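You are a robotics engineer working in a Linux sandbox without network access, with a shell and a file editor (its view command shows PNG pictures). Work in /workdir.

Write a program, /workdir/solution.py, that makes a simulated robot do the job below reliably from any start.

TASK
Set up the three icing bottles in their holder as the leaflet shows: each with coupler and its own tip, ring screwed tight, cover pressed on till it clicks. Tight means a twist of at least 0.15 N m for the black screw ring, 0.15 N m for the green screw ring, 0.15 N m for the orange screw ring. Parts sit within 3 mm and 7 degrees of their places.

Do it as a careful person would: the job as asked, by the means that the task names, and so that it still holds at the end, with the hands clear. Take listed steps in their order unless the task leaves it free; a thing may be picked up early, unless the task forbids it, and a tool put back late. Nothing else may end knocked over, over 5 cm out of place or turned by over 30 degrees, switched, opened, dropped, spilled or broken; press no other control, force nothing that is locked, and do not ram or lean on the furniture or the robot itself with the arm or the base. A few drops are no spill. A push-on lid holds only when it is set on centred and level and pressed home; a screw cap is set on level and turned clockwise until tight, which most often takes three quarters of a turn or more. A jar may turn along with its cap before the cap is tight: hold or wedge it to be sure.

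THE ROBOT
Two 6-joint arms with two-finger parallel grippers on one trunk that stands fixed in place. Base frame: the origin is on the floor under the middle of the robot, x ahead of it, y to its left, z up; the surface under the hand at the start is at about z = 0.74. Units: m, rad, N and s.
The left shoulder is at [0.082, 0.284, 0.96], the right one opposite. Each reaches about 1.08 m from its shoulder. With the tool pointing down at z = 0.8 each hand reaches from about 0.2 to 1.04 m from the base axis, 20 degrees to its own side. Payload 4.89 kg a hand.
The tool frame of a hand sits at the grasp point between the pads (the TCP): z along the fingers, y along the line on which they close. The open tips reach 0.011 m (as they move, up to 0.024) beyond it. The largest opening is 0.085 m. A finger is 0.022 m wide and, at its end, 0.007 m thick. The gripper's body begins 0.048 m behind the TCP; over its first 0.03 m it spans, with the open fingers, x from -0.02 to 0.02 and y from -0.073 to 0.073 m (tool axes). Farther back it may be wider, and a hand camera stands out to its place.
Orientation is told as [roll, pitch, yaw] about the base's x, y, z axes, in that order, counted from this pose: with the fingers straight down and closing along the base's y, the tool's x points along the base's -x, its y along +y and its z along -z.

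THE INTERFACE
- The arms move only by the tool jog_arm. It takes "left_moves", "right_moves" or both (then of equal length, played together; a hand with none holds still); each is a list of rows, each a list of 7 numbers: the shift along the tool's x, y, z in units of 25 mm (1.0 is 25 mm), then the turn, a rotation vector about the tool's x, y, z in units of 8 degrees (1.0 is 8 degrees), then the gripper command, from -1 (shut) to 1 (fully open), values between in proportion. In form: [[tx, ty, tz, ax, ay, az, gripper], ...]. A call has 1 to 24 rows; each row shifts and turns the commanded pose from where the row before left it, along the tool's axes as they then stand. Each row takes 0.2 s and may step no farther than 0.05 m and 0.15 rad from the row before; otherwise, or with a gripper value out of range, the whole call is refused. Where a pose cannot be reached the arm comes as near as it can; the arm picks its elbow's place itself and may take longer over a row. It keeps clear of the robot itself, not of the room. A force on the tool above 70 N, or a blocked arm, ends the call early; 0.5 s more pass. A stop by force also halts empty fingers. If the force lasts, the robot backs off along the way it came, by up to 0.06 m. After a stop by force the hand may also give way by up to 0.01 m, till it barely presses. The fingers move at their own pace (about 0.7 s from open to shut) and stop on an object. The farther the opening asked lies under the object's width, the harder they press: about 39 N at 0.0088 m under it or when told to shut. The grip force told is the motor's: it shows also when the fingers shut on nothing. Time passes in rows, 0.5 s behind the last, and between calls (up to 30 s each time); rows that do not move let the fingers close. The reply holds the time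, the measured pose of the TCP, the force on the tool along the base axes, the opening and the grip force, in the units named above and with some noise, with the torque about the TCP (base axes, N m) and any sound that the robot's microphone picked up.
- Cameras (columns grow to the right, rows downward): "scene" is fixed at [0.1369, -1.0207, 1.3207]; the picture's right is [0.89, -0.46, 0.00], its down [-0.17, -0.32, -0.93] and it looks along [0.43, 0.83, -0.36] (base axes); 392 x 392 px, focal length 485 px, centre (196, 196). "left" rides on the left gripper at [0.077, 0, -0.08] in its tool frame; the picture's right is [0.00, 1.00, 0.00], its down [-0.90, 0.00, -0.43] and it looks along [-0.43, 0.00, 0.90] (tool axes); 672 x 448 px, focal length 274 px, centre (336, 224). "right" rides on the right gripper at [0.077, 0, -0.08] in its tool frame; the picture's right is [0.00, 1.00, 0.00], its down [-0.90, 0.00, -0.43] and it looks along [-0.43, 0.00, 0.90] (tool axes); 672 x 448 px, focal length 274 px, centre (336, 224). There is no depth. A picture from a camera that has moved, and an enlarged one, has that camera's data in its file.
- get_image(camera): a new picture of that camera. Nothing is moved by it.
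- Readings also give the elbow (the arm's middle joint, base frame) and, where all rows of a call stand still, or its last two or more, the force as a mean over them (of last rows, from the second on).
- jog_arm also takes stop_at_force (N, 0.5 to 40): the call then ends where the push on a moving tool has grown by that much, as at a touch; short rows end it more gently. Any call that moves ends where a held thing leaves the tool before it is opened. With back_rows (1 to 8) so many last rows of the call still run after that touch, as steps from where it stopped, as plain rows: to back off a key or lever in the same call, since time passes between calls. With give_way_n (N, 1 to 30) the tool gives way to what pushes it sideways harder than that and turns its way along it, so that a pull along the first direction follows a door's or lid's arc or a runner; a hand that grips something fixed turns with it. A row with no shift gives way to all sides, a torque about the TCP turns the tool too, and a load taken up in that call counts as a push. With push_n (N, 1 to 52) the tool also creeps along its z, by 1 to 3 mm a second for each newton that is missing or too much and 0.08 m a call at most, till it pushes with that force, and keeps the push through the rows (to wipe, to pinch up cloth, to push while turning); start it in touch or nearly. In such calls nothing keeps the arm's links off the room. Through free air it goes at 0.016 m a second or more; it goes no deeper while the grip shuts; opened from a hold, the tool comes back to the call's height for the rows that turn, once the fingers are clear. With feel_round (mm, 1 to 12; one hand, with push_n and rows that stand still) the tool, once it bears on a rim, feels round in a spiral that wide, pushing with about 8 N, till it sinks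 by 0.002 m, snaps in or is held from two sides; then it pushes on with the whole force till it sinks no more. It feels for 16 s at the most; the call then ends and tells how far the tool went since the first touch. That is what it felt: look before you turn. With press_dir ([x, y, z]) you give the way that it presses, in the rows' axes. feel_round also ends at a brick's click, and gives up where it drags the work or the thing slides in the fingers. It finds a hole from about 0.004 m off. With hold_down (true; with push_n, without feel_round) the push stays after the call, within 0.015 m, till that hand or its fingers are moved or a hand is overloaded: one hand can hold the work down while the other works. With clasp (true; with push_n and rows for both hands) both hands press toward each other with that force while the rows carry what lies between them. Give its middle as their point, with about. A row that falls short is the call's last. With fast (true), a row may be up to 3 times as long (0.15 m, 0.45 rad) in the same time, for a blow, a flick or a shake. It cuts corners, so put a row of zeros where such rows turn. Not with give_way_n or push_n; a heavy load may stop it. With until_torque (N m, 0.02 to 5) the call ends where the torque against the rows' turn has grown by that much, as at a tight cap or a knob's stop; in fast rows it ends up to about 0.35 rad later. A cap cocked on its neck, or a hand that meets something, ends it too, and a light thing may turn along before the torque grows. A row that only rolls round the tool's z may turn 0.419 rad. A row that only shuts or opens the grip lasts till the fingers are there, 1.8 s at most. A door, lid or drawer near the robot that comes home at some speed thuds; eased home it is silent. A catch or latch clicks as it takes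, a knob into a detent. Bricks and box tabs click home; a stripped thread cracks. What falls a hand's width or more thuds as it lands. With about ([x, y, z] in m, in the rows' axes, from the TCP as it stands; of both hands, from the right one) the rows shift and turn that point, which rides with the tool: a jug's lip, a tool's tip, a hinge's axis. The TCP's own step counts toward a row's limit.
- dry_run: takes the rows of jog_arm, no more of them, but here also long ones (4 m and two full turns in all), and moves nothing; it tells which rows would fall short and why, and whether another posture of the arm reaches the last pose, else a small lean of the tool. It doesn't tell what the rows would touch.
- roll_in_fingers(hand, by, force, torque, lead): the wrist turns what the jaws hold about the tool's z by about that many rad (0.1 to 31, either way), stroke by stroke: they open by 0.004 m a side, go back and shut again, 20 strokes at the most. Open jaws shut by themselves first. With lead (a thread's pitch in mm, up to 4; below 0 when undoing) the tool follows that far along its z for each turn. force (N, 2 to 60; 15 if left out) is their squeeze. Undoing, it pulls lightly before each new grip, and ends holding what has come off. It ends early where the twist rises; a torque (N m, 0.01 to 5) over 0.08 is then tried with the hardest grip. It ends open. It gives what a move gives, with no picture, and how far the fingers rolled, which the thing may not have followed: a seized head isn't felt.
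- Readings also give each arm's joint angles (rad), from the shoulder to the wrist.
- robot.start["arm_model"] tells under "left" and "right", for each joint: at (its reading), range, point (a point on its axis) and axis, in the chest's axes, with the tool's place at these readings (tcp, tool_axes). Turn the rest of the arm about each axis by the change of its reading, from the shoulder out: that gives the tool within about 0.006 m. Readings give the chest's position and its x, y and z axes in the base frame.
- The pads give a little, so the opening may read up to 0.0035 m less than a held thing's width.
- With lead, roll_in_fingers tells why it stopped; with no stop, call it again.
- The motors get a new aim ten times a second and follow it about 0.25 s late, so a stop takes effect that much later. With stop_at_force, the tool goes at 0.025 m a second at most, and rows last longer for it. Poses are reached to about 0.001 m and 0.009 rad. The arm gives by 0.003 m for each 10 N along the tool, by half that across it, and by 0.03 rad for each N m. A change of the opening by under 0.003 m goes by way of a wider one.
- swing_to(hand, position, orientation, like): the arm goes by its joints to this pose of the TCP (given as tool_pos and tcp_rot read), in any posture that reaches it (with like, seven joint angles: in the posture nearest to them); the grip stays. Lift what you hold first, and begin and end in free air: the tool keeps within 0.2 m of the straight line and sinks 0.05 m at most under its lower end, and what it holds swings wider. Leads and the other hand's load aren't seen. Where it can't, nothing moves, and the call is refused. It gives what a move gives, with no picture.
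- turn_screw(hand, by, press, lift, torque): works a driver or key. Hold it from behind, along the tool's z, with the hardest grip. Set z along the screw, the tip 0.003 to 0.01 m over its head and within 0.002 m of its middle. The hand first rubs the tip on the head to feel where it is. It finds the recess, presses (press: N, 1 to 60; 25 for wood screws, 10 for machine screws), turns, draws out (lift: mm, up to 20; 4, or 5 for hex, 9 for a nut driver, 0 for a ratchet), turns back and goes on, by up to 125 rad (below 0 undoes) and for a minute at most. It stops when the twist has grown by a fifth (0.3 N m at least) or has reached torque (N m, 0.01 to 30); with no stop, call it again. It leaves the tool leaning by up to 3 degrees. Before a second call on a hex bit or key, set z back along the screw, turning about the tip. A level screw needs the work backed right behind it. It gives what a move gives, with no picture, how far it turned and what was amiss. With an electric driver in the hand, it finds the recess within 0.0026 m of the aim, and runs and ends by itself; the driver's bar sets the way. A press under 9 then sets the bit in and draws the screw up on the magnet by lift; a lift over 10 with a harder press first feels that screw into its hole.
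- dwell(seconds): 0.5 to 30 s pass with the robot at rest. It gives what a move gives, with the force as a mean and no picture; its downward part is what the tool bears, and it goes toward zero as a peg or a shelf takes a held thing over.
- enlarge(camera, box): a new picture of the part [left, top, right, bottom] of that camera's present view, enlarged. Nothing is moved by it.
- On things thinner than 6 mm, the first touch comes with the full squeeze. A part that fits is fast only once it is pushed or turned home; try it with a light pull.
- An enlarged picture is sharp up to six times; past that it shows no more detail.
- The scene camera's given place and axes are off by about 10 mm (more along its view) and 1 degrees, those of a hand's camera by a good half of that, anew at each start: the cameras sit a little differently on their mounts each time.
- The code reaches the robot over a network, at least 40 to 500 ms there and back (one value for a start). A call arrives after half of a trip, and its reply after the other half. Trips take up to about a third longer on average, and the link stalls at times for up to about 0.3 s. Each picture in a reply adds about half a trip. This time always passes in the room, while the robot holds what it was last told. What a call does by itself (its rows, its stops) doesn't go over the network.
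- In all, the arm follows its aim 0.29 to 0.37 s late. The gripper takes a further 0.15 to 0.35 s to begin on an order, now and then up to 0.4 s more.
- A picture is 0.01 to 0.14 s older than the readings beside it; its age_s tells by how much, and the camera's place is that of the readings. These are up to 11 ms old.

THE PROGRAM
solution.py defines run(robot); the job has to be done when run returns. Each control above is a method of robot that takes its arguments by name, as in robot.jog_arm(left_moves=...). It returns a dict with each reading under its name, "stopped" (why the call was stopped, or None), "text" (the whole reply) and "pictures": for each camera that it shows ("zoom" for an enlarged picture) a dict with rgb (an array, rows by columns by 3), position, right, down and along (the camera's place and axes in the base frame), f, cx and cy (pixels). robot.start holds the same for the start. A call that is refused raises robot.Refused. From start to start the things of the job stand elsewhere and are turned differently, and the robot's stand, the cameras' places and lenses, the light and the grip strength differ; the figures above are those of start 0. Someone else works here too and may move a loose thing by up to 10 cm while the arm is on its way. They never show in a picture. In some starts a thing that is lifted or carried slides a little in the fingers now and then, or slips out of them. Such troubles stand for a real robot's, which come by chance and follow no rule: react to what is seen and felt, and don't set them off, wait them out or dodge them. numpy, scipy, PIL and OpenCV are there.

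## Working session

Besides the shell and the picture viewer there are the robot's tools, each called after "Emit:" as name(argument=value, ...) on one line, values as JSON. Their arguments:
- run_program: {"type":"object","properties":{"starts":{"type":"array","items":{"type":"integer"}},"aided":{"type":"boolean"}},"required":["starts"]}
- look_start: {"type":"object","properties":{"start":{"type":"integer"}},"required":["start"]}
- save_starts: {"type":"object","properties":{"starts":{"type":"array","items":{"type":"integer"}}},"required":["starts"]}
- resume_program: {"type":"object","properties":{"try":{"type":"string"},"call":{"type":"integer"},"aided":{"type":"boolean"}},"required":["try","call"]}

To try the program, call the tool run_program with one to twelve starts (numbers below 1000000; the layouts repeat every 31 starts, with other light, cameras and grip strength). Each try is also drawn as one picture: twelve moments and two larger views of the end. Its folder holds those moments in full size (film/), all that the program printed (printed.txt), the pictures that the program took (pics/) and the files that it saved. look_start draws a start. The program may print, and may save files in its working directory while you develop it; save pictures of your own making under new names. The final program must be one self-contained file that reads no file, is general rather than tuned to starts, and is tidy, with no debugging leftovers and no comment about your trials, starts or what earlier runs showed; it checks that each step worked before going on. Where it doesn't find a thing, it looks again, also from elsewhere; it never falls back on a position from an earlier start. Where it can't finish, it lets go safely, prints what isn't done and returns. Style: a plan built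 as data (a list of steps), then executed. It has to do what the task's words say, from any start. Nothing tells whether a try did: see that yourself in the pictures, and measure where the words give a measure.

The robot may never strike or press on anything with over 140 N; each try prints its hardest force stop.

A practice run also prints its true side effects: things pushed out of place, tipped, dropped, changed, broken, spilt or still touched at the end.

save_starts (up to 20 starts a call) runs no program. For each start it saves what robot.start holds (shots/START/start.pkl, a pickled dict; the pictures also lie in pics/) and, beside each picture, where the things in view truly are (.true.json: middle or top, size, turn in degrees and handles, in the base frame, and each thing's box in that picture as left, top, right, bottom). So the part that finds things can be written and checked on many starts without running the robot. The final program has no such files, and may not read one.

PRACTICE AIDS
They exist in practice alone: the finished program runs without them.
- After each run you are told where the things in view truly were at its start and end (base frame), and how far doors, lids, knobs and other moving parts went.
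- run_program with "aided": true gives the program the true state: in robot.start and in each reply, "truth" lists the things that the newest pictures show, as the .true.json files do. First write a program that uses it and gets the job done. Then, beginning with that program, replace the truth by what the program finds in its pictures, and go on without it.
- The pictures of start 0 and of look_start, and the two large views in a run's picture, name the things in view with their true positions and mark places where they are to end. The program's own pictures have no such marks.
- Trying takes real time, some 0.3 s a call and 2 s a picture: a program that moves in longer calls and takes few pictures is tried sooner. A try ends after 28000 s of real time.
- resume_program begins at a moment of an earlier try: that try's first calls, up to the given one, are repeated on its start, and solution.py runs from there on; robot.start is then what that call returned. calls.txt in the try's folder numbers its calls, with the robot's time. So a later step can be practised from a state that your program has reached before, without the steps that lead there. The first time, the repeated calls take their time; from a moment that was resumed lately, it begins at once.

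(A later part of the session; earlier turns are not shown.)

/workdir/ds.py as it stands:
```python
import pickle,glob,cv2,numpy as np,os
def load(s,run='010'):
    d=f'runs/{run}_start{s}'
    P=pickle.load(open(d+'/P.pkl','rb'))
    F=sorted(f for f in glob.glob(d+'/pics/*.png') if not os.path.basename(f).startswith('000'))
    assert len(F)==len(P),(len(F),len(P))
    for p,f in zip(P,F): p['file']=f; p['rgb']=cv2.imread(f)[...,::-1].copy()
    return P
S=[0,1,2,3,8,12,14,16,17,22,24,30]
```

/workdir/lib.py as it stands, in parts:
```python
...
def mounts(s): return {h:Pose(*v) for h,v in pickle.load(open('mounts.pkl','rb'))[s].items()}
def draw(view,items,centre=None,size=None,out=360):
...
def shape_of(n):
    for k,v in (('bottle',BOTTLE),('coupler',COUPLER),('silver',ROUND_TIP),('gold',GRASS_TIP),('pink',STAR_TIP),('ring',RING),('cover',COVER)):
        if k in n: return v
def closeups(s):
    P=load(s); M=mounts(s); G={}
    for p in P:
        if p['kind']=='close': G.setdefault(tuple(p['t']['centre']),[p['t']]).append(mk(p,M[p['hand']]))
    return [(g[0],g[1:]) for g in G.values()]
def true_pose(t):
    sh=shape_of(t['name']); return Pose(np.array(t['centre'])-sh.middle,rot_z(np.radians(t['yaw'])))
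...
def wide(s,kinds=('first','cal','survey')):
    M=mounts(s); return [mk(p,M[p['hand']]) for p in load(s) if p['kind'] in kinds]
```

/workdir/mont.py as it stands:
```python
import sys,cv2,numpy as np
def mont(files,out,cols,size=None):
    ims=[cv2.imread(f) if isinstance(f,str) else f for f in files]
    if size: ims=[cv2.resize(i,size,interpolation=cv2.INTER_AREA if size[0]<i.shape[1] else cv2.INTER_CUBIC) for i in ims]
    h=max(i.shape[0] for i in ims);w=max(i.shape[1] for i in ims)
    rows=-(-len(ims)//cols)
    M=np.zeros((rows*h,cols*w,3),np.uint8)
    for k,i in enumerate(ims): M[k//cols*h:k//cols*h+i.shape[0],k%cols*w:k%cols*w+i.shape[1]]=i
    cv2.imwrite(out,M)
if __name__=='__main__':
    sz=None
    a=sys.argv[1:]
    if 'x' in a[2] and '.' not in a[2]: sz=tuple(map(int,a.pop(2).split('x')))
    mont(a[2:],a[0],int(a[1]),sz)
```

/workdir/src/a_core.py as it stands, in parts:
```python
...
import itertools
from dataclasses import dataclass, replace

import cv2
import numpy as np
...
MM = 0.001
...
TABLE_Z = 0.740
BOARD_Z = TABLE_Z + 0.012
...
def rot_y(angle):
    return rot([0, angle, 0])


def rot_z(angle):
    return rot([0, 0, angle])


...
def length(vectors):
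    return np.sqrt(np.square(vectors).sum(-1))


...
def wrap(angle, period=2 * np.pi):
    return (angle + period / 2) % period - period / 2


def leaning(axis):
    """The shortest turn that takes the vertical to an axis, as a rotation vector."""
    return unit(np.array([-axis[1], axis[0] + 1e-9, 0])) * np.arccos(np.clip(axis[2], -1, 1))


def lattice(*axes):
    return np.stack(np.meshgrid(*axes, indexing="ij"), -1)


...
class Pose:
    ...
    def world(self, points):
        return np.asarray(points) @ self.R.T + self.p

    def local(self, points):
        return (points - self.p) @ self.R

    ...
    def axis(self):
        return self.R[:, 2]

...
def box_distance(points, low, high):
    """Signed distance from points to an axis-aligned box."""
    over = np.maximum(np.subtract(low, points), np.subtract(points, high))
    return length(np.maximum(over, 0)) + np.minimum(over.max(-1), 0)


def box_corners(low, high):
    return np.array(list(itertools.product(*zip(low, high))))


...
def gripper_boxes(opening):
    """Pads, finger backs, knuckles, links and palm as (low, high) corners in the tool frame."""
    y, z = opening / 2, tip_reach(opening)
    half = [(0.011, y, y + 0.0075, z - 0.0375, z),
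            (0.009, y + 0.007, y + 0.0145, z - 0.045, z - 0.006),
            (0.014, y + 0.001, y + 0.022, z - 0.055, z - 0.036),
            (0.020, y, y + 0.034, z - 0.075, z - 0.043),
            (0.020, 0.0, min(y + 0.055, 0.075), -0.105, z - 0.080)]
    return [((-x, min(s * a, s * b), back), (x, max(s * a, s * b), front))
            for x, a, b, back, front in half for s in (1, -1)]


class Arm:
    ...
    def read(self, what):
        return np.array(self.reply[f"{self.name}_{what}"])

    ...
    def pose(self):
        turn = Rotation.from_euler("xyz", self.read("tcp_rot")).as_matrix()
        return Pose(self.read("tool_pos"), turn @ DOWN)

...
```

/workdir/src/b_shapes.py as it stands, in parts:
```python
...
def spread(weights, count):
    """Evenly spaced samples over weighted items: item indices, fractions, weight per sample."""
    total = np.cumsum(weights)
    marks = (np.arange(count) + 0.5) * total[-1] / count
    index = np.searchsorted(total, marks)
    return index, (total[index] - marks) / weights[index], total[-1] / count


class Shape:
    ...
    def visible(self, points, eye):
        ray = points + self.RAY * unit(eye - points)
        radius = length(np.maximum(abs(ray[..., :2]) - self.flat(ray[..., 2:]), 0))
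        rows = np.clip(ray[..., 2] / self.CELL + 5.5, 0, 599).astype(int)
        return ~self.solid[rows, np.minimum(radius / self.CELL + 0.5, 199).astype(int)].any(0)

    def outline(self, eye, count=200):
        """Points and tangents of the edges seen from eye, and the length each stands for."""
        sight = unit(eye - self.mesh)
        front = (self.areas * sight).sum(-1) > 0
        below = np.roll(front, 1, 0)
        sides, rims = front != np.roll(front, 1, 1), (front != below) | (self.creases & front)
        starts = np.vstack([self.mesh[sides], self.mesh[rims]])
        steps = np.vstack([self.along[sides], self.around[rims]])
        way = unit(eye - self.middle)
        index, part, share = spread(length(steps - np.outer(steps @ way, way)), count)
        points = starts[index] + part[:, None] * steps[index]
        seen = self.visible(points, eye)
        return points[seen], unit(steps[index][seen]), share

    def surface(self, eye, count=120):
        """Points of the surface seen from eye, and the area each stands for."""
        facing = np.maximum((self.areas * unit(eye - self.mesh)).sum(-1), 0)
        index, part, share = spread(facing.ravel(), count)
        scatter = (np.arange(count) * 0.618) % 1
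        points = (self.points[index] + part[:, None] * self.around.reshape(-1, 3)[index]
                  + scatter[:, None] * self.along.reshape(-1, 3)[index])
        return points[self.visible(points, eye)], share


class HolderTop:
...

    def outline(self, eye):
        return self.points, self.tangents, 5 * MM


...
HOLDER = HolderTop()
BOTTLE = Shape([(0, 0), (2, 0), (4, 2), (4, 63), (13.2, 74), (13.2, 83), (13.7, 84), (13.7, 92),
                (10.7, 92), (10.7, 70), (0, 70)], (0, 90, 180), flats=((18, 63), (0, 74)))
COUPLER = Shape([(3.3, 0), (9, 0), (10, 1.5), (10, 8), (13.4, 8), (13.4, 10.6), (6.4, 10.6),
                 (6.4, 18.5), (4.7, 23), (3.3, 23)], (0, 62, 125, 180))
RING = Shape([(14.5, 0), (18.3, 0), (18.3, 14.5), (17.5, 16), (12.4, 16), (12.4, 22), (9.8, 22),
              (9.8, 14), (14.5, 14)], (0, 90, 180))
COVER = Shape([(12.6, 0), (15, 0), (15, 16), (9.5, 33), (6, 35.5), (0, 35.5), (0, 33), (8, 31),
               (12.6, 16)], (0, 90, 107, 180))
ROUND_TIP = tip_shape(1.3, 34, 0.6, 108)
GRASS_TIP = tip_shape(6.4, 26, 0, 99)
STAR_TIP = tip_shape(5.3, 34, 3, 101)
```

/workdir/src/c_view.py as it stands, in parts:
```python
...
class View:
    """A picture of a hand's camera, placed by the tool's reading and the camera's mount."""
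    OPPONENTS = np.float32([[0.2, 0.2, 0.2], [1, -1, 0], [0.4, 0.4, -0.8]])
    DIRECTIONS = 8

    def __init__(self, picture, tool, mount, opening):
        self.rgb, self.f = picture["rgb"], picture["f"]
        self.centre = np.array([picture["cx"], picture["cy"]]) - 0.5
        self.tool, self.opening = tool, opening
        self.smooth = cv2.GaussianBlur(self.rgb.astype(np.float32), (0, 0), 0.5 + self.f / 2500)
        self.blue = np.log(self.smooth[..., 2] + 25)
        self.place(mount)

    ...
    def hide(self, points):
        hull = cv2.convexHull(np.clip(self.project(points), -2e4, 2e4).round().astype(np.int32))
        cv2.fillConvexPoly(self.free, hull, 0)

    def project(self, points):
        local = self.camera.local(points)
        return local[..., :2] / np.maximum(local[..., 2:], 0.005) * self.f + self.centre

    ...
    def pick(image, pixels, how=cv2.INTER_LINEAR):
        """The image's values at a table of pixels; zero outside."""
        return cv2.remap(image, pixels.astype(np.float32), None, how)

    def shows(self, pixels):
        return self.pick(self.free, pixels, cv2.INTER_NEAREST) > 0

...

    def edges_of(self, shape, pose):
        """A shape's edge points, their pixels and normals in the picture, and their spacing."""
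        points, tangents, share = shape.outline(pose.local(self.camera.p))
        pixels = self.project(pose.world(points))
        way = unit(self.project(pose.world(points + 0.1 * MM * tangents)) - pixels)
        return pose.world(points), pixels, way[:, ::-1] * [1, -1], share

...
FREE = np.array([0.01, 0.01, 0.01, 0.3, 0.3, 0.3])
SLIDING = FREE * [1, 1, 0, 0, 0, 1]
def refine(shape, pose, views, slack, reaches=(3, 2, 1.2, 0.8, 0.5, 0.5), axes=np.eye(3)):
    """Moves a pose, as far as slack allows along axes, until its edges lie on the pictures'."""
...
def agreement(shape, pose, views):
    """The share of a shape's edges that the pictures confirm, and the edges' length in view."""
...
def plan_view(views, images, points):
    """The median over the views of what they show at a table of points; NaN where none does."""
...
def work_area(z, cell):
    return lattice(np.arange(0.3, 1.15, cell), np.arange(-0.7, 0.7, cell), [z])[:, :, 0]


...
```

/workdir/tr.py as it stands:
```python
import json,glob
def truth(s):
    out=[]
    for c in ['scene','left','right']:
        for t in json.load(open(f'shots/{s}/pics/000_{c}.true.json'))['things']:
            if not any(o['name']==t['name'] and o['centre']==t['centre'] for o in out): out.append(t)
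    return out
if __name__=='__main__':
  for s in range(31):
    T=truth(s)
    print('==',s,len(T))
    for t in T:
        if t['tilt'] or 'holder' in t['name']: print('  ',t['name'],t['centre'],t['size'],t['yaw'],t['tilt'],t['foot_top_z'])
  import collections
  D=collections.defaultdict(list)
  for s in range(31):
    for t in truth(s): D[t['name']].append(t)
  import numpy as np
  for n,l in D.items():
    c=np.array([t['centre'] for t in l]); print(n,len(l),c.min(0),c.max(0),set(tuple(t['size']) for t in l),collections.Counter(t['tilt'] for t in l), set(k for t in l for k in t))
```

View /workdir/v/a.png

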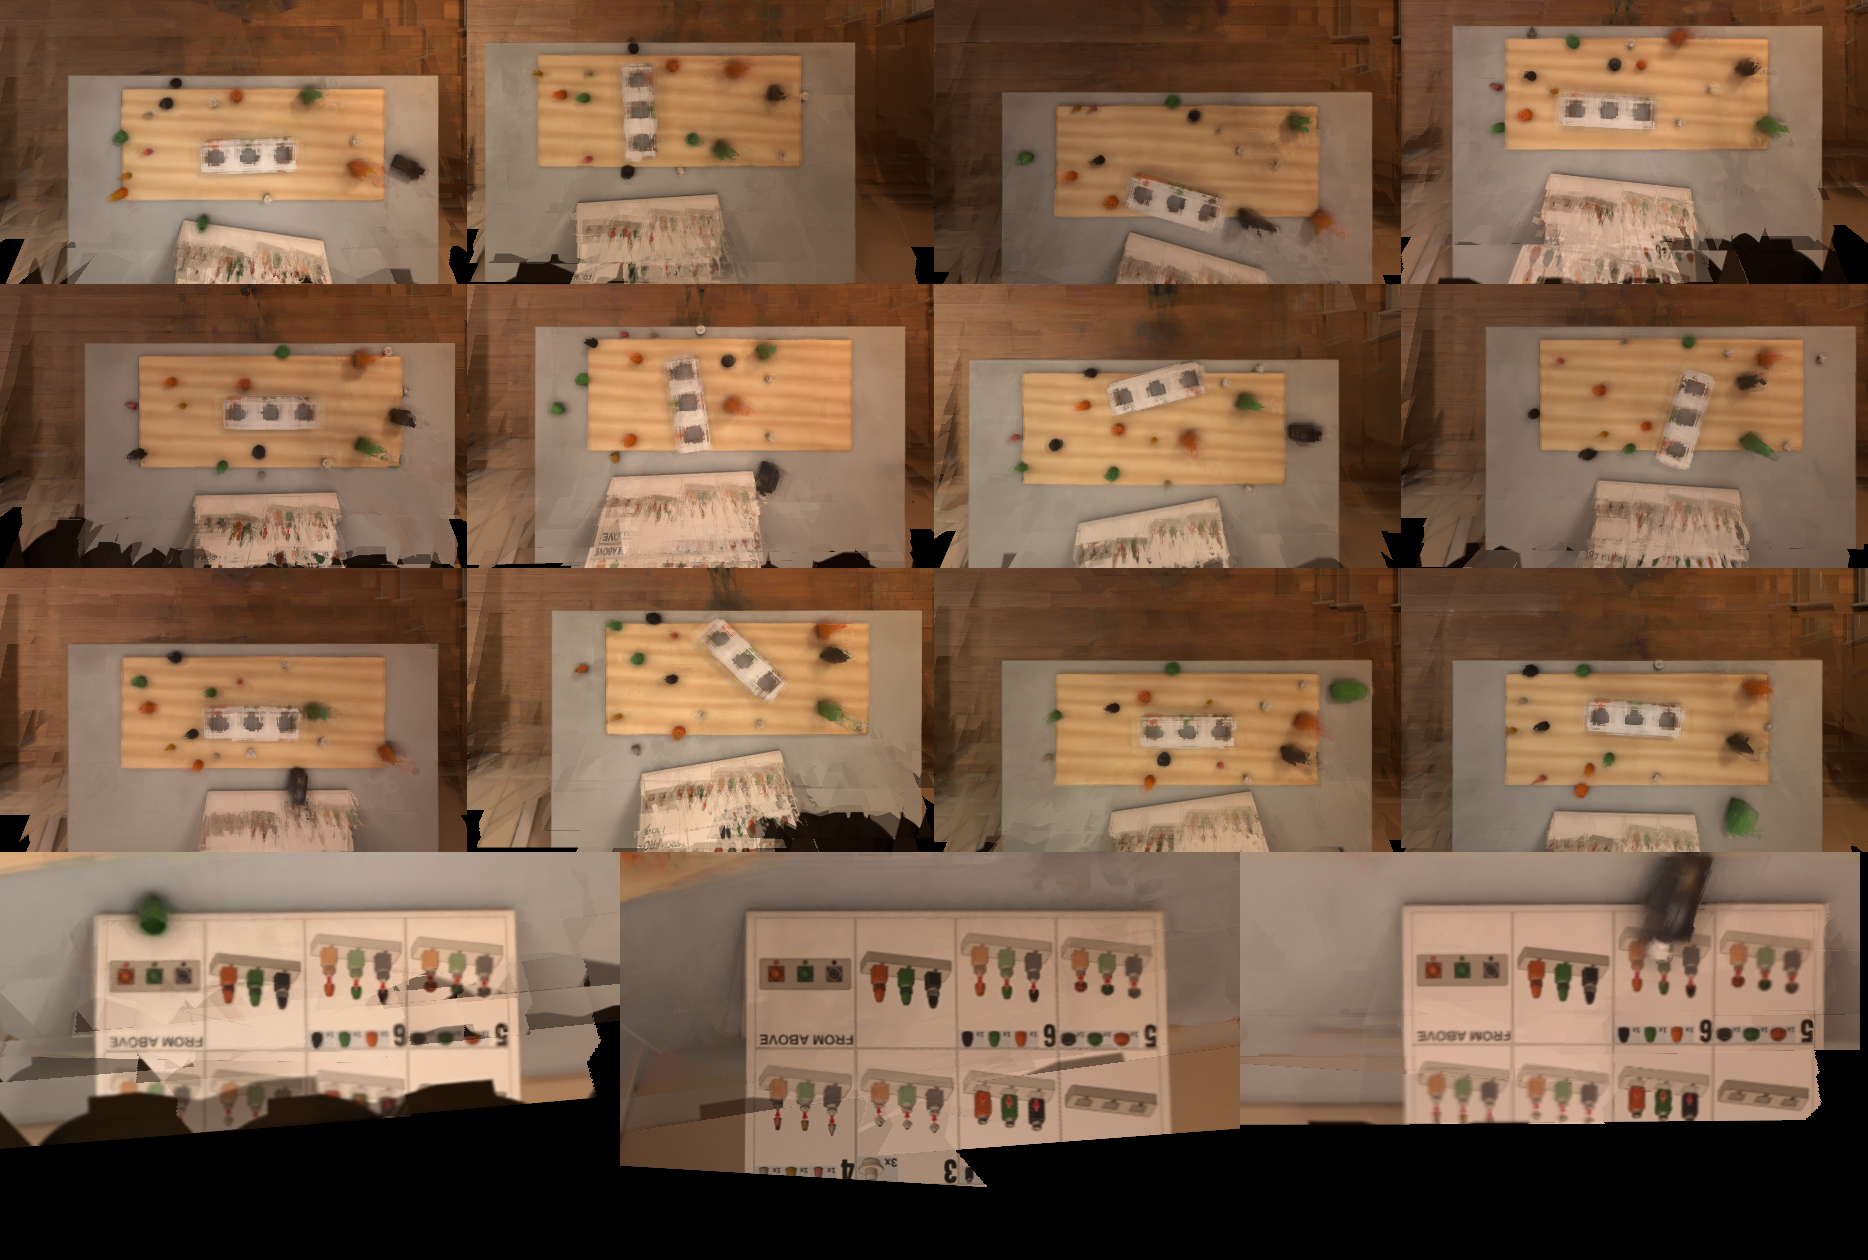

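```bash
cd /workdir && python3 - <<'E'
s=open('src/a_core.py').read()
s=s.replace('''            (0.020, 0.0, min(y + 0.055, 0.075), -0.105, z - 0.080)]''','''            (0.020, 0.0, min(y + 0.055, 0.075), -0.105, z - 0.080),
            (0.038, 0.0, 0.020, -0.105, -0.060)]''')
s=s.replace("from dataclasses import dataclass, replace\n","from dataclasses import dataclass\nfrom functools import cached_property\n")
open('src/a_core.py','w').write(s)
s=open('src/b_shapes.py').read()
s=s.replace("def outline(self, eye, count=200):","def outline(self, eye, count):").replace("def outline(self, eye):","def outline(self, eye, count):")
open('src/b_shapes.py','w').write(s)
s=open('src/c_view.py').read()
s=s.replace("def edges_of(self, shape, pose):","def edges_of(self, shape, pose, count=200):").replace("shape.outline(pose.local(self.camera.p))","shape.outline(pose.local(self.camera.p), count)")
s=s.replace('''    def edges_of(self''','''    @cached_property
    def paints(self):
        """For each colour of part, which pixels may have it."""
        red, green, blue = cv2.split(np.log(self.smooth + 8) - self.LAMP_LIGHT)
        redness, yellowness = red - green, green - blue
        light = np.maximum(red, green)
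        light -= np.percentile(light, 85)
        masks = {"green": (redness < -0.08) & (yellowness > 0.15) & (light < -0.1),
                 "orange": (redness > 0.34 + 0.12 * yellowness) & (yellowness > 0.33),
                 "pink": (redness > yellowness + 0.15) & (yellowness < 0.36),
                 "gold": (yellowness > np.maximum(0.45, 2 * redness + 0.15))
                 & (abs(redness - 0.22) < 0.28)}
        plain = (np.hypot(redness, yellowness) < 0.6) & ~np.any(list(masks.values()), 0)
        masks.update(black=plain & (light < -0.8), silver=plain & (light > -0.9),
                     white=(np.hypot(redness, yellowness) < 0.22) & (light > -0.5))
        return {name: mask.astype(np.uint8) for name, mask in masks.items()}

    @cached_property
    def edge_maps(self):
        """For each direction, how near a pixel is to a clear edge that runs that way (0 to 255)."""
        tones = np.log(self.smooth + 25) @ self.OPPONENTS.T
        dx, dy = (cv2.Scharr(tones, -1, *order, scale=1 / 16) for order in ((1, 0), (0, 1)))
        cosine, sine = (dx * dx - dy * dy).sum(-1), 2 * (dx * dy).sum(-1)
        power, angle = np.hypot(cosine, sine), np.arctan2(sine, cosine) / 2
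        slopes = [(5000 * np.sqrt(power) * f(angle)).astype(np.int16) for f in (np.cos, np.sin)]
        clear = cv2.Canny(*slopes, 60, 100, L2gradient=True) * power / (power + 0.04 ** 2)
        width = self.f / 200
        maps = []
        for k in range(self.DIRECTIONS):
            along = clear * (abs(wrap(angle - k * np.pi / self.DIRECTIONS, np.pi)) < 0.42)
            maps.append(np.minimum(cv2.GaussianBlur(along, (0, 0), width) * 2.6 * width, 255))
        return np.array(maps, np.uint8)

    def edge_support(self, shape, pose, shifts):
        """For each shift of a pose, the length of its edges that have edges near in the picture."""
        points, _, normals, share = self.edges_of(shape, pose, 100)
        angle = np.arctan2(normals[:, 1], normals[:, 0])
        direction = np.round(angle * self.DIRECTIONS / np.pi) % self.DIRECTIONS
        pixels = self.project(points + shifts[:, None])
        shown = self.shows(pixels)
        pixels[..., 1] += direction * len(self.free)
        near = self.pick(self.edge_maps.reshape(-1, self.free.shape[1]), pixels) / 255
        return share * ((near - 0.25) * shown).sum(1)

    def edges_of(self''')
s=s.replace("    DIRECTIONS = 8\n","    LAMP_LIGHT = np.float32([0.15, 0, -0.14])\n    DIRECTIONS = 8\n")
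open('src/c_view.py','w').write(s)
E
cat > src/d_scene.py <<'E'


# ---------------------------------------------------------------- what stands where

BOARD_HALF = np.array([0.165, 0.390])
LEAFLET_HALF_WIDTH, LEAFLET_LENGTH, LEAFLET_SLOPE = 0.21, 0.32, np.radians(62)


def spot_board(views):
    """The middle of the wooden board, which is yellower than the table round it."""
    cell = 2 * MM
    grid = work_area(BOARD_Z, cell)
    plan = plan_view(views, [np.log(v.smooth[..., 1] + 25) - v.blue for v in views], grid)
    plan = np.clip(np.nan_to_num(plan, nan=0.25), 0.1, 0.4)
    patch = lattice(np.arange(-95, 96) * cell, np.arange(-207, 208) * cell)
    rim = box_distance(patch, -BOARD_HALF, BOARD_HALF)
    inner, outer = ((s * rim > 0) * np.exp(-abs(rim) / 0.008) for s in (-1, 1))
    score = cv2.filter2D(plan, -1, inner / inner.sum() - outer / outer.sum())
    return grid.reshape(-1, 3)[score.argmax()]


def spot_leaflet(views, board):
    """The frame of the leaflet's face: at the middle of its foot, x up the slope, z outward."""
    cell = 2 * MM
    grid = lattice(board[0] + np.arange(0.1, 0.5, cell), board[1] + np.arange(-0.45, 0.45, cell),
                   [TABLE_Z + 0.007])[:, :, 0]
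    plan = plan_view(views, [np.log(view.smooth[..., 0] + 25) for view in views], grid)
    plan = np.nan_to_num(plan, nan=np.nanmedian(plan))
    patch = lattice(np.arange(-60, 61) * cell, np.arange(-115, 116) * cell, [0])[:, :, 0]
    found = []
    for yaw in np.radians(np.arange(-25, 26)):
        back, side, _ = np.moveaxis(patch @ rot_z(yaw), -1, 0)
        kernel = back * np.exp(-(back / 0.004) ** 2) * (abs(side) < LEAFLET_HALF_WIDTH)
        score = cv2.filter2D(plan, -1, kernel)
        found.append((score.max(), yaw, grid.reshape(-1, 3)[score.argmax()]))
    _, yaw, foot = max(found, key=lambda entry: entry[0])
    return Pose(foot, rot_z(yaw) @ rot_y(-LEAFLET_SLOPE))


@dataclass(eq=False)
class Part:
    name: str
    shape: Shape
    paint: str
    pose: Pose = None
    seated: bool = False

    @property
    def centre(self):
        return self.pose.world(self.shape.middle)


@dataclass(frozen=True)
class Sighting:
    pose: Pose
    quality: float
    evidence: float


def turns_of(shape, tilts, headings):
    """Orientations with the given tilts; a square shape is also spun about its axis."""
    turns = []
    for tilt in tilts:
        if np.sin(tilt) < 0.01:
            yaws = np.radians(np.arange(0, 90, 10)) if shape.square else [0]
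        else:
            yaws = np.linspace(0, 2 * np.pi, int(headings * np.sin(tilt) + 0.5), endpoint=False)
        turns += [rot_z(yaw) @ rot_y(tilt) for yaw in yaws]
    return turns


class Scene:
    """The board, the leaflet, the holder and the parts, as last seen."""
    SURE, LIKELY = 0.62, 0.42

    def __init__(self, parts):
        self.parts = parts
        self.board = self.leaflet = self.holder = None

    def boxes(self):
        """The holder and the leaflet with its stand, each as a frame and two corners."""
        return [(self.holder, [*-HOLDER.HALF, -HOLDER.HEIGHT], [*HOLDER.HALF, 0]),
                (self.leaflet, [-0.008, -LEAFLET_HALF_WIDTH, -0.02],
                 [LEAFLET_LENGTH, LEAFLET_HALF_WIDTH, 0])]

    def on_table(self, points):
        low, high = -BOARD_HALF - [0.045, 0.165], BOARD_HALF + [0.4, 0.165]
        return box_distance((points - self.board)[..., :2], low, high) < 0

    def floor(self, points):
        """The height of the table, the board or the holder under points."""
        on_board = box_distance((points - self.board)[..., :2], -BOARD_HALF, BOARD_HALF) < 0
        on_holder = box_distance(self.holder.local(points)[..., :2], -HOLDER.HALF, HOLDER.HALF) < 0
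        return np.where(on_holder, self.holder.p[2], np.where(on_board, BOARD_Z, TABLE_Z))

    def judge(self, part, pose, views):
        """How well edges and colour bear out that a part has a pose."""
        share, extent = agreement(part.shape, pose, views)
        painted = []
        for view in views:
            points = part.shape.surface(pose.local(view.camera.p))
            pixels = view.project(pose.world(points))[None]
            painted += list(view.pick(view.paints[part.paint], pixels)[view.shows(pixels)])
        quality = share * min(1, 4 * sum(painted) / (len(painted) + 20))
        return Sighting(pose, quality, (quality - 0.25) * np.sqrt(extent))

    def guesses(self, shape, views, spot, turns, keep):
        """The poses on the ground near a spot that have most edges in the views."""
        steps = np.linspace(-1, 1, 15) * (0.006 + 0.3 * shape.radius)
        shifts = lattice(steps, steps, [0]).reshape(-1, 3)
        found = []
        for turn, floor in itertools.product(turns, np.unique(self.floor(spot + 1.5 * shifts))):
            base = np.r_[(spot - turn @ shape.middle)[:2], floor - (shape.points @ turn[2]).min()]
            support = sum(view.edge_support(shape, Pose(base, turn), shifts) for view in views)
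            found.append((support.max(), Pose(base + shifts[support.argmax()], turn)))
        return [pose for _, pose in sorted(found, key=lambda entry: -entry[0])[:keep]]

    def sight(self, part, views, spot, thorough=True):
        """The best sighting of a part near a spot: standing, else lying, else leaning."""
        shape = part.shape
        turns = turns_of(shape, shape.rests if thorough else [0], 24)
        poses = [refine(shape, guess, views, SLIDING)
                 for guess in self.guesses(shape, views, spot, turns, 5 if thorough else 2)]
        best = max((self.judge(part, pose, views) for pose in poses), key=lambda s: s.evidence)
        if not thorough:
            return best
        if best.quality < self.SURE:
            turns = turns_of(shape, np.radians(np.arange(15, 170, 18)), 20)
            if shape.square:
                turns += [turn @ rot_z(spin) for spin in (0.5, 1.05)
                          for turn in turns_of(shape, np.radians([15, 80, 95]), 20)]
            poses += self.guesses(shape, views, spot, turns, 8)
        poses = [refine(shape, pose, views, FREE) for pose in poses]
        leaner = max((self.judge(part, pose, views) for pose in poses), key=lambda s: s.evidence)
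        return leaner if leaner.evidence > 1.2 * best.evidence else best

    def hide_known(self, views, parts):
        for view in views:
            for part in parts:
                view.hide(part.centre + 1.08 * (part.pose.world(part.shape.points) - part.centre))

    def clues(self, part, views):
        """Spots where the views agree on the part's colour or, if it has none, on edges."""
        cell = 3 * MM
        grid = work_area(0, cell)
        grid[..., 2] = BOARD_Z + 0.3 * part.shape.height - 0.003
        images = []
        for view in views:
            image = view.paints[part.paint].astype(np.float32)
            if part.paint in ("silver", "white"):
                busy = np.array([cv2.GaussianBlur((edges * view.free).astype(np.float32), (0, 0), 5)
                                 for edges in view.edge_maps])
                image = np.sqrt(busy * np.roll(busy, View.DIRECTIONS // 2, 0)).mean(0) / 20
            images.append(image)
        votes = np.nan_to_num(plan_view(views, images, grid)) * self.on_table(grid)
        votes = ndimage.gaussian_filter(votes, 0.33 * part.shape.radius / cell)
        peaks = (votes == ndimage.maximum_filter(votes, 7)) & (votes > 0.08)
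        return grid[peaks][np.argsort(-votes[peaks])][:5]

    def find(self, parts, views):
        """Seeks parts in the views, where no known thing explains what is seen."""
        for view in views:
            for frame, low, high in self.boxes():
                view.hide(frame.world(box_corners(np.subtract(low, MM), np.add(high, MM))))
        self.hide_known(views, [part for part in self.parts if part.pose and part not in parts])
        for part in parts:
            clues = [(spot, best_views(views, spot)) for spot in self.clues(part, views)]
            part.pose, quality = None, self.LIKELY
            for thorough, (spot, near) in itertools.product((False, True), clues):
                if quality < self.SURE and len(near) > 1:
                    sighting = self.sight(part, near, spot, thorough)
                    log(part.name, thorough, spot, sighting.quality)
                    if sighting.quality > quality:
                        part.pose, quality = sighting.pose, sighting.quality
            part.q = quality
            self.hide_known(views, [part] if part.pose else [])


def best_views(views, spot, count=4):
    """The views that show a spot and its surroundings largest."""
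    around = spot + box_corners([-0.012] * 3, [0.012] * 3)[None]
    shown = [view.shows(view.project(around)).mean() for view in views]
    ranked = [(share / length(view.camera.p - spot), view)
              for share, view in zip(shown, views) if share > 0.3]
    return [view for _, view in sorted(ranked, key=lambda entry: -entry[0])[:count]]


def all_parts():
    colours = ("black", "green", "orange")
    return ([Part(f"{c} bottle", BOTTLE, c) for c in colours]
            + [Part(f"{c} ring", RING, c) for c in colours]
            + [Part(f"{c} cover", COVER, c) for c in colours]
            + [Part("gold tip", GRASS_TIP, "gold"), Part("pink tip", STAR_TIP, "pink")]
            + [Part(f"coupler", COUPLER, "white") for c in colours]
            + [Part("silver tip", ROUND_TIP, "silver")])
E
python3 - <<'E'
s=open('/workdir/src/b_shapes.py').read()
s=s.replace('''"""Points of the surface seen from eye, and the area each stands for."""''','''"""Points of the surface seen from eye."""''').replace("index, part, share = spread(facing.ravel(), count)","index, part, _ = spread(facing.ravel(), count)").replace("return points[self.visible(points, eye)], share","return points[self.visible(points, eye)]")
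open('/workdir/src/b_shapes.py','w').write(s)
E
cat >> lib.py <<'E'
def log(*a):
    if os.environ.get('V'): print('     ',*a)
def paint_of(n): return 'white' if 'coupler' in n else n.split()[0]
def scene_of(s,V=None):
    sc=Scene(all_parts()); f=f'/tmp/scene{s}.pkl'; sc.holder=mounts(s)['holder']
    if not os.path.exists(f):
        V=V or wide(s); b=spot_board(V); l=spot_leaflet(V,b); pickle.dump((b,l.p,l.R),open(f,'wb')); print(s,'board',b*1e3,'leaflet',(l.p-b)*1e3,np.degrees(np.arctan2(l.R[1,0],l.R[0,0])))
    b,p,R=pickle.load(open(f,'rb')); sc.board=b; sc.leaflet=Pose(p,R); return sc
E
cat > t_close.py <<'E'
from lib import *
I=[];F={}
for s in S:
    sc=scene_of(s)
    for t,V in closeups(s):
        if not t['tilt']: continue
        part=Part(t['name'],shape_of(t['name']),paint_of(t['name'])); t0=time.time()
        r=sc.sight(part,V,np.array(t['centre'])+[.004,-.004,0]); part.pose=r.pose
        print(s,t['name'],t['tilt'],round(np.degrees(r.pose.tilt)),(part.centre-t['centre'])*1e3,round(r.quality,2),round(time.time()-t0,1))
        F[s,tuple(t['centre'])]=(r.pose.p,r.pose.R)
        I.append(draw(V[0],[(part.shape,r.pose)],np.array(t['centre']),part.shape.radius*1.15,330))
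pickle.dump(F,open('odd.pkl','wb'))
mont(I[:36],'v/a.png',6)
E
time python3 t_close.py
```

```text
0 board [730.  58. 752.] leaflet [256.   0.  -5.] -7.999999999999998
0 black icing bottle 90 90 [-0.46  0.16  0.06] 0.46 1.3
0 green tip cover 180 180 [-0.94 -0.5   0.75] 0.74 0.5
1 board [630. -92. 752.] leaflet [260. -66.  -5.] 4.0
1 tip coupler 12 12 [-1.01 -0.05  0.95] 0.23 1.9
1 tip coupler 62 62 [-0.24  0.66  0.51] 0.56 1.3
1 black screw ring 26 27 [-0.15  0.3   0.06] 0.68 1.8
2 board [780.  58. 752.] leaflet [268.  30.  -5.] -15.999999999999996
2 green screw ring 31 32 [ 0.    0.23 -0.49] 0.77 2.0
2 tip coupler 125 141 [-0.69  1.56 -0.34] 0.23 1.5
2 green tip cover 107 32 [-3.87 -1.12  8.73] 0.31 1.5
3 board [580.   8. 752.] leaflet [258. -58.  -5.] -6.000000000000001
3 silver round tip 108 108 [ 1.2   0.38 -0.43] 0.64 0.7
3 pink star tip 101 82 [-1.3  -1.2   4.55] 0.46 1.5
8 board [680. 108. 752.] leaflet [244. -10.  -5.] 1.0
8 green screw ring 30 31 [ 0.38 -0.44 -0.73] 0.77 1.7
8 tip coupler 62 62 [-0.41 -0.26  0.51] 0.52 1.8
8 pink star tip 101 101 [-1.59  7.12  1.44] 0.34 1.0
12 board [630.  58. 752.] leaflet [ 236. -114.   -5.] 2.0
12 black icing bottle 90 91 [-0.2  -0.18  0.37] 0.53 1.2
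12 gold grass tip 99 99 [-0.45  0.25  0.75] 0.46 0.8
12 green screw ring 24 24 [-0.21  0.14 -0.52] 0.7 0.8
12 green tip cover 108 108 [0.09 0.39 0.44] 0.53 0.9
14 board [730. -42. 752.] leaflet [244. -20.  -5.] 11.0
14 tip coupler 62 128 [-2.94  3.47 -0.05] 0.35 0.8
14 tip coupler 62 62 [ 0.58 -0.12 -0.02] 0.39 1.2
14 black icing bottle 90 89 [-0.24  0.03 -0.97] 0.53 0.9
16 board [630. 108. 752.] leaflet [268.  -8.  -5.] -4.0
16 tip coupler 125 125 [-0.22  0.24  0.44] 0.72 0.4
16 black screw ring 34 19 [-0.61  0.04 -0.48] 0.39 1.2
17 board [730.  58. 752.] leaflet [232.  76.  -5.] 0.0
17 black icing bottle 66 85 [  1.23   4.07 -12.2 ] 0.36 0.9
22 board [630. 108. 752.] leaflet [246. -74.  -5.] 10.0
22 black screw ring 25 26 [ 0.44 -0.32 -0.01] 0.72 1.2
22 silver round tip 109 109 [-0.35 -0.25  0.23] 0.27 0.8
22 orange tip cover 180 180 [0.   0.06 0.75] 0.51 0.9
24 board [780.  58. 752.] leaflet [216. -20.  -5.] 7.999999999999998
24 green screw ring 25 26 [-0.1  -0.25  0.07] 0.77 1.2
24 green icing bottle 90 88 [-1.44  0.33 -1.25] 0.51 0.9
30 board [780.   8. 752.] leaflet [248. -40.  -5.] -1.0
30 green icing bottle 90 91 [-0.28 -0.34  1.05] 0.43 1.2
30 green screw ring 32 33 [ 0.43 -0.37 -0.61] 0.75 1.6
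30 orange screw ring 28 29 [-0.89 -0.07  0.51] 0.63 1.8
30 black screw ring 33 33 [-0.64 -0.33  0.25] 0.72 2.0/workdir/src/d_scene.py:104: RuntimeWarning: overflow encountered in scalar multiply
  quality = share * min(1, 4 * sum(painted) / (len(painted) + 20))

real	1m10.164s
user	1m6.783s
sys	0m2.993s
```

View /workdir/v/a.png

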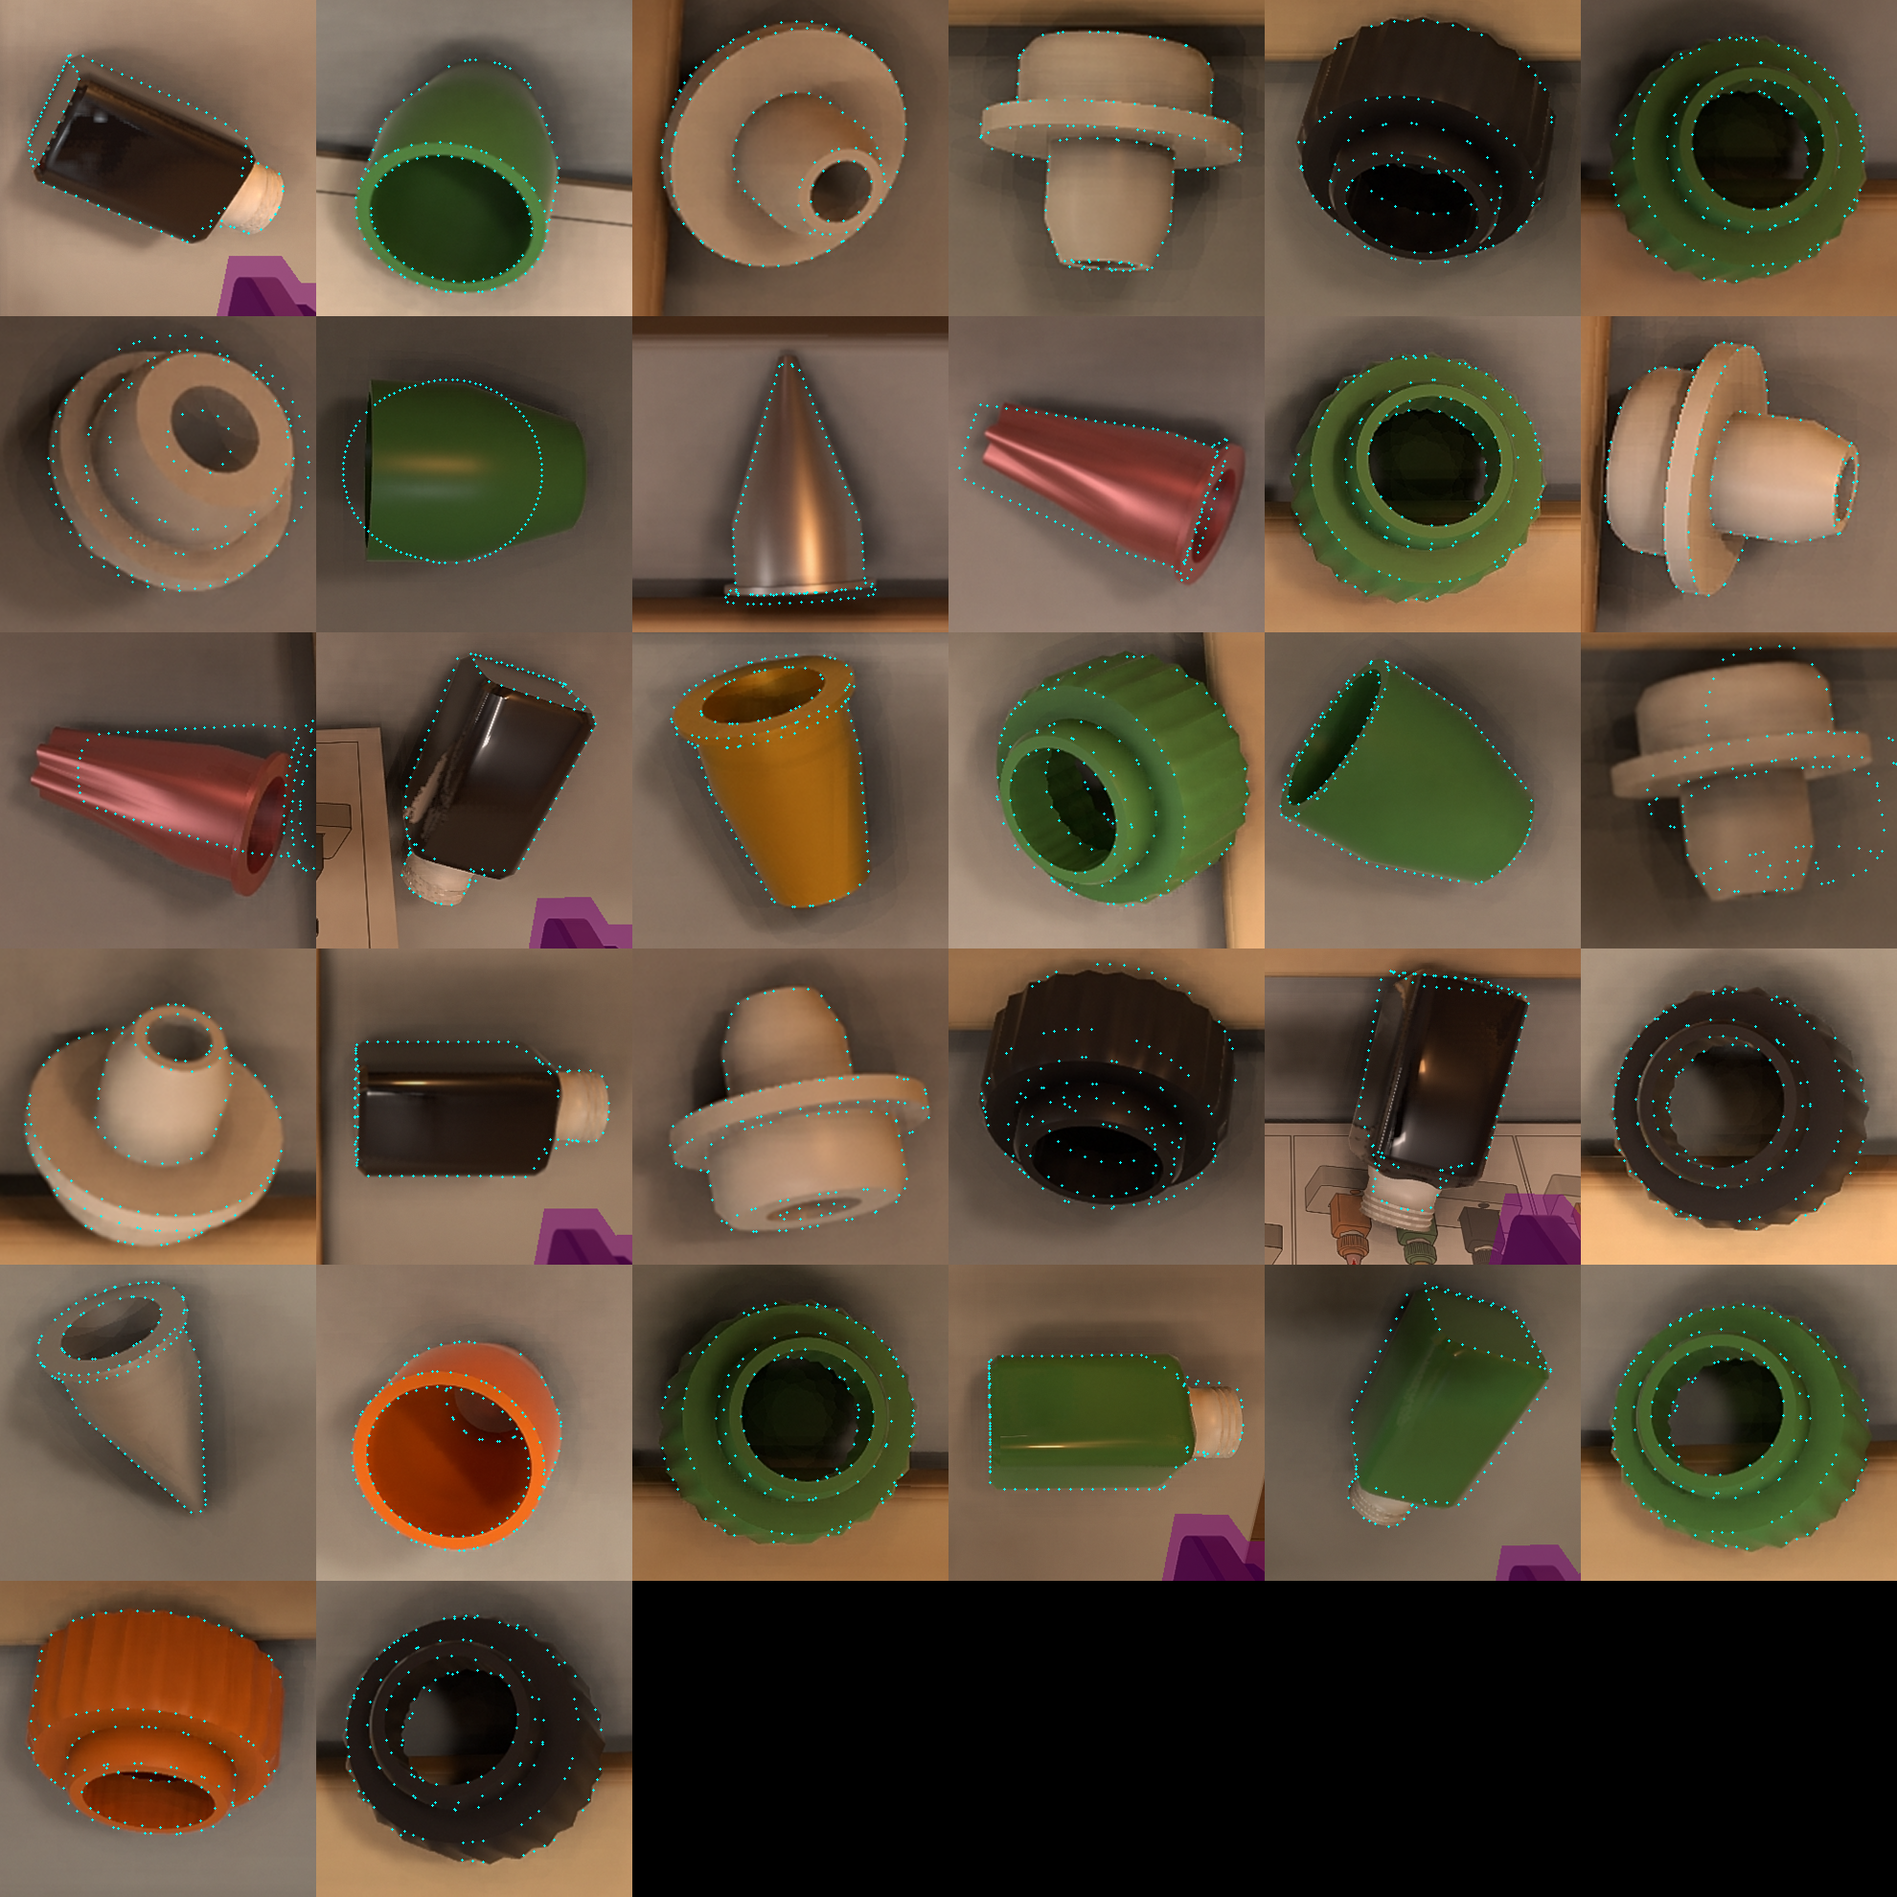

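```bash
cd /workdir && python3 - <<'E'
s=open('src/d_scene.py').read()
s=s.replace("4 * sum(painted) /","4 * np.sum(painted) /")
s=s.replace('part.paint in ("silver", "white")','part.paint == "plain"').replace('COUPLER, "white"','COUPLER, "plain"').replace('ROUND_TIP, "silver"','ROUND_TIP, "plain"')
open('src/d_scene.py','w').write(s)
s=open('src/c_view.py').read()
s=s.replace('''silver=plain & (light > -0.9),
                     white=(np.hypot(redness, yellowness) < 0.22) & (light > -0.5))''','plain=plain & (light > -1))').replace("(light < -0.8)","(light < -0.7)")
open('src/c_view.py','w').write(s)
s=open('lib.py').read()
s=s.replace("'white' if 'coupler' in n else","'plain' if 'coupler' in n or 'silver' in n else")
open('lib.py','w').write(s)
E
python3 t_close.py
```

```text
0 black icing bottle 90 90 [-0.46  0.16  0.06] 0.53 1.8
0 green tip cover 180 180 [-0.94 -0.5   0.75] 0.85 0.8
1 tip coupler 12 12 [-1.   -0.05  0.94] 0.85 2.0
1 tip coupler 62 62 [-0.24  0.66  0.51] 0.82 0.7
1 black screw ring 26 27 [-0.15  0.3   0.06] 0.68 1.9
2 green screw ring 31 32 [ 0.    0.23 -0.49] 0.77 2.1
2 tip coupler 125 125 [0.15 0.3  0.44] 0.75 0.8
2 green tip cover 107 107 [-0.64  0.75  0.8 ] 0.84 0.8
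3 silver round tip 108 108 [ 1.2   0.38 -0.43] 0.64 0.7
3 pink star tip 101 101 [-0.76  0.43  1.44] 0.73 0.6
8 green screw ring 30 31 [ 0.38 -0.44 -0.73] 0.77 1.8
8 tip coupler 62 62 [-0.41 -0.26  0.51] 0.87 0.8
8 pink star tip 101 101 [-0.05 -0.01  1.44] 0.82 0.6
12 black icing bottle 90 91 [-0.03 -0.12  0.06] 0.57 1.5
12 gold grass tip 99 99 [-0.45  0.25  0.75] 0.77 0.6
12 green screw ring 24 24 [-0.21  0.14 -0.52] 0.7 1.3
12 green tip cover 108 107 [ 0.29  0.46 -0.2 ] 0.73 0.7
14 tip coupler 62 62 [-0.61  0.2   0.51] 0.8 0.7
14 tip coupler 62 62 [ 0.44 -0.19  0.51] 0.73 0.8
14 black icing bottle 90 89 [-0.24  0.03 -0.97] 0.53 1.6
16 tip coupler 125 125 [-0.22  0.24  0.44] 0.72 0.8
16 black screw ring 34 36 [-0.41  0.12  0.3 ] 0.61 2.1
17 black icing bottle 66 85 [  1.23   4.07 -12.2 ] 0.44 1.7
22 black screw ring 25 26 [ 0.44 -0.32 -0.01] 0.72 2.1
22 silver round tip 109 108 [-0.06 -0.16 -0.43] 0.64 0.7
22 orange tip cover 180 180 [0.   0.06 0.75] 0.82 0.8
24 green screw ring 25 26 [-0.1  -0.25  0.07] 0.77 2.2
24 green icing bottle 90 88 [-1.44  0.33 -1.25] 0.51 1.7
30 green icing bottle 90 91 [-0.28 -0.34  1.05] 0.43 1.7
30 green screw ring 32 33 [ 0.43 -0.37 -0.61] 0.75 1.9
30 orange screw ring 28 29 [-0.89 -0.07  0.51] 0.76 1.7
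30 black screw ring 33 33 [-0.64 -0.33  0.25] 0.72 2.1
```

```bash
cd /workdir && cat > t.py <<'E'
from lib import *
F=pickle.load(open('odd.pkl','rb')); I=[]
for s in (24,14,17,1,2):
    for t,V in closeups(s):
        if 'bottle' not in t['name']: continue
        p=Pose(*F[s,tuple(t['centre'])]) if t['tilt'] else true_pose(t)
        I.append(draw(V[-1],[(BOTTLE,p)],p.world(BOTTLE.middle*1.2),.058,660))
mont(I[:6],'v/a.png',3)
E
python3 t.py
```

```text
(no output)
```

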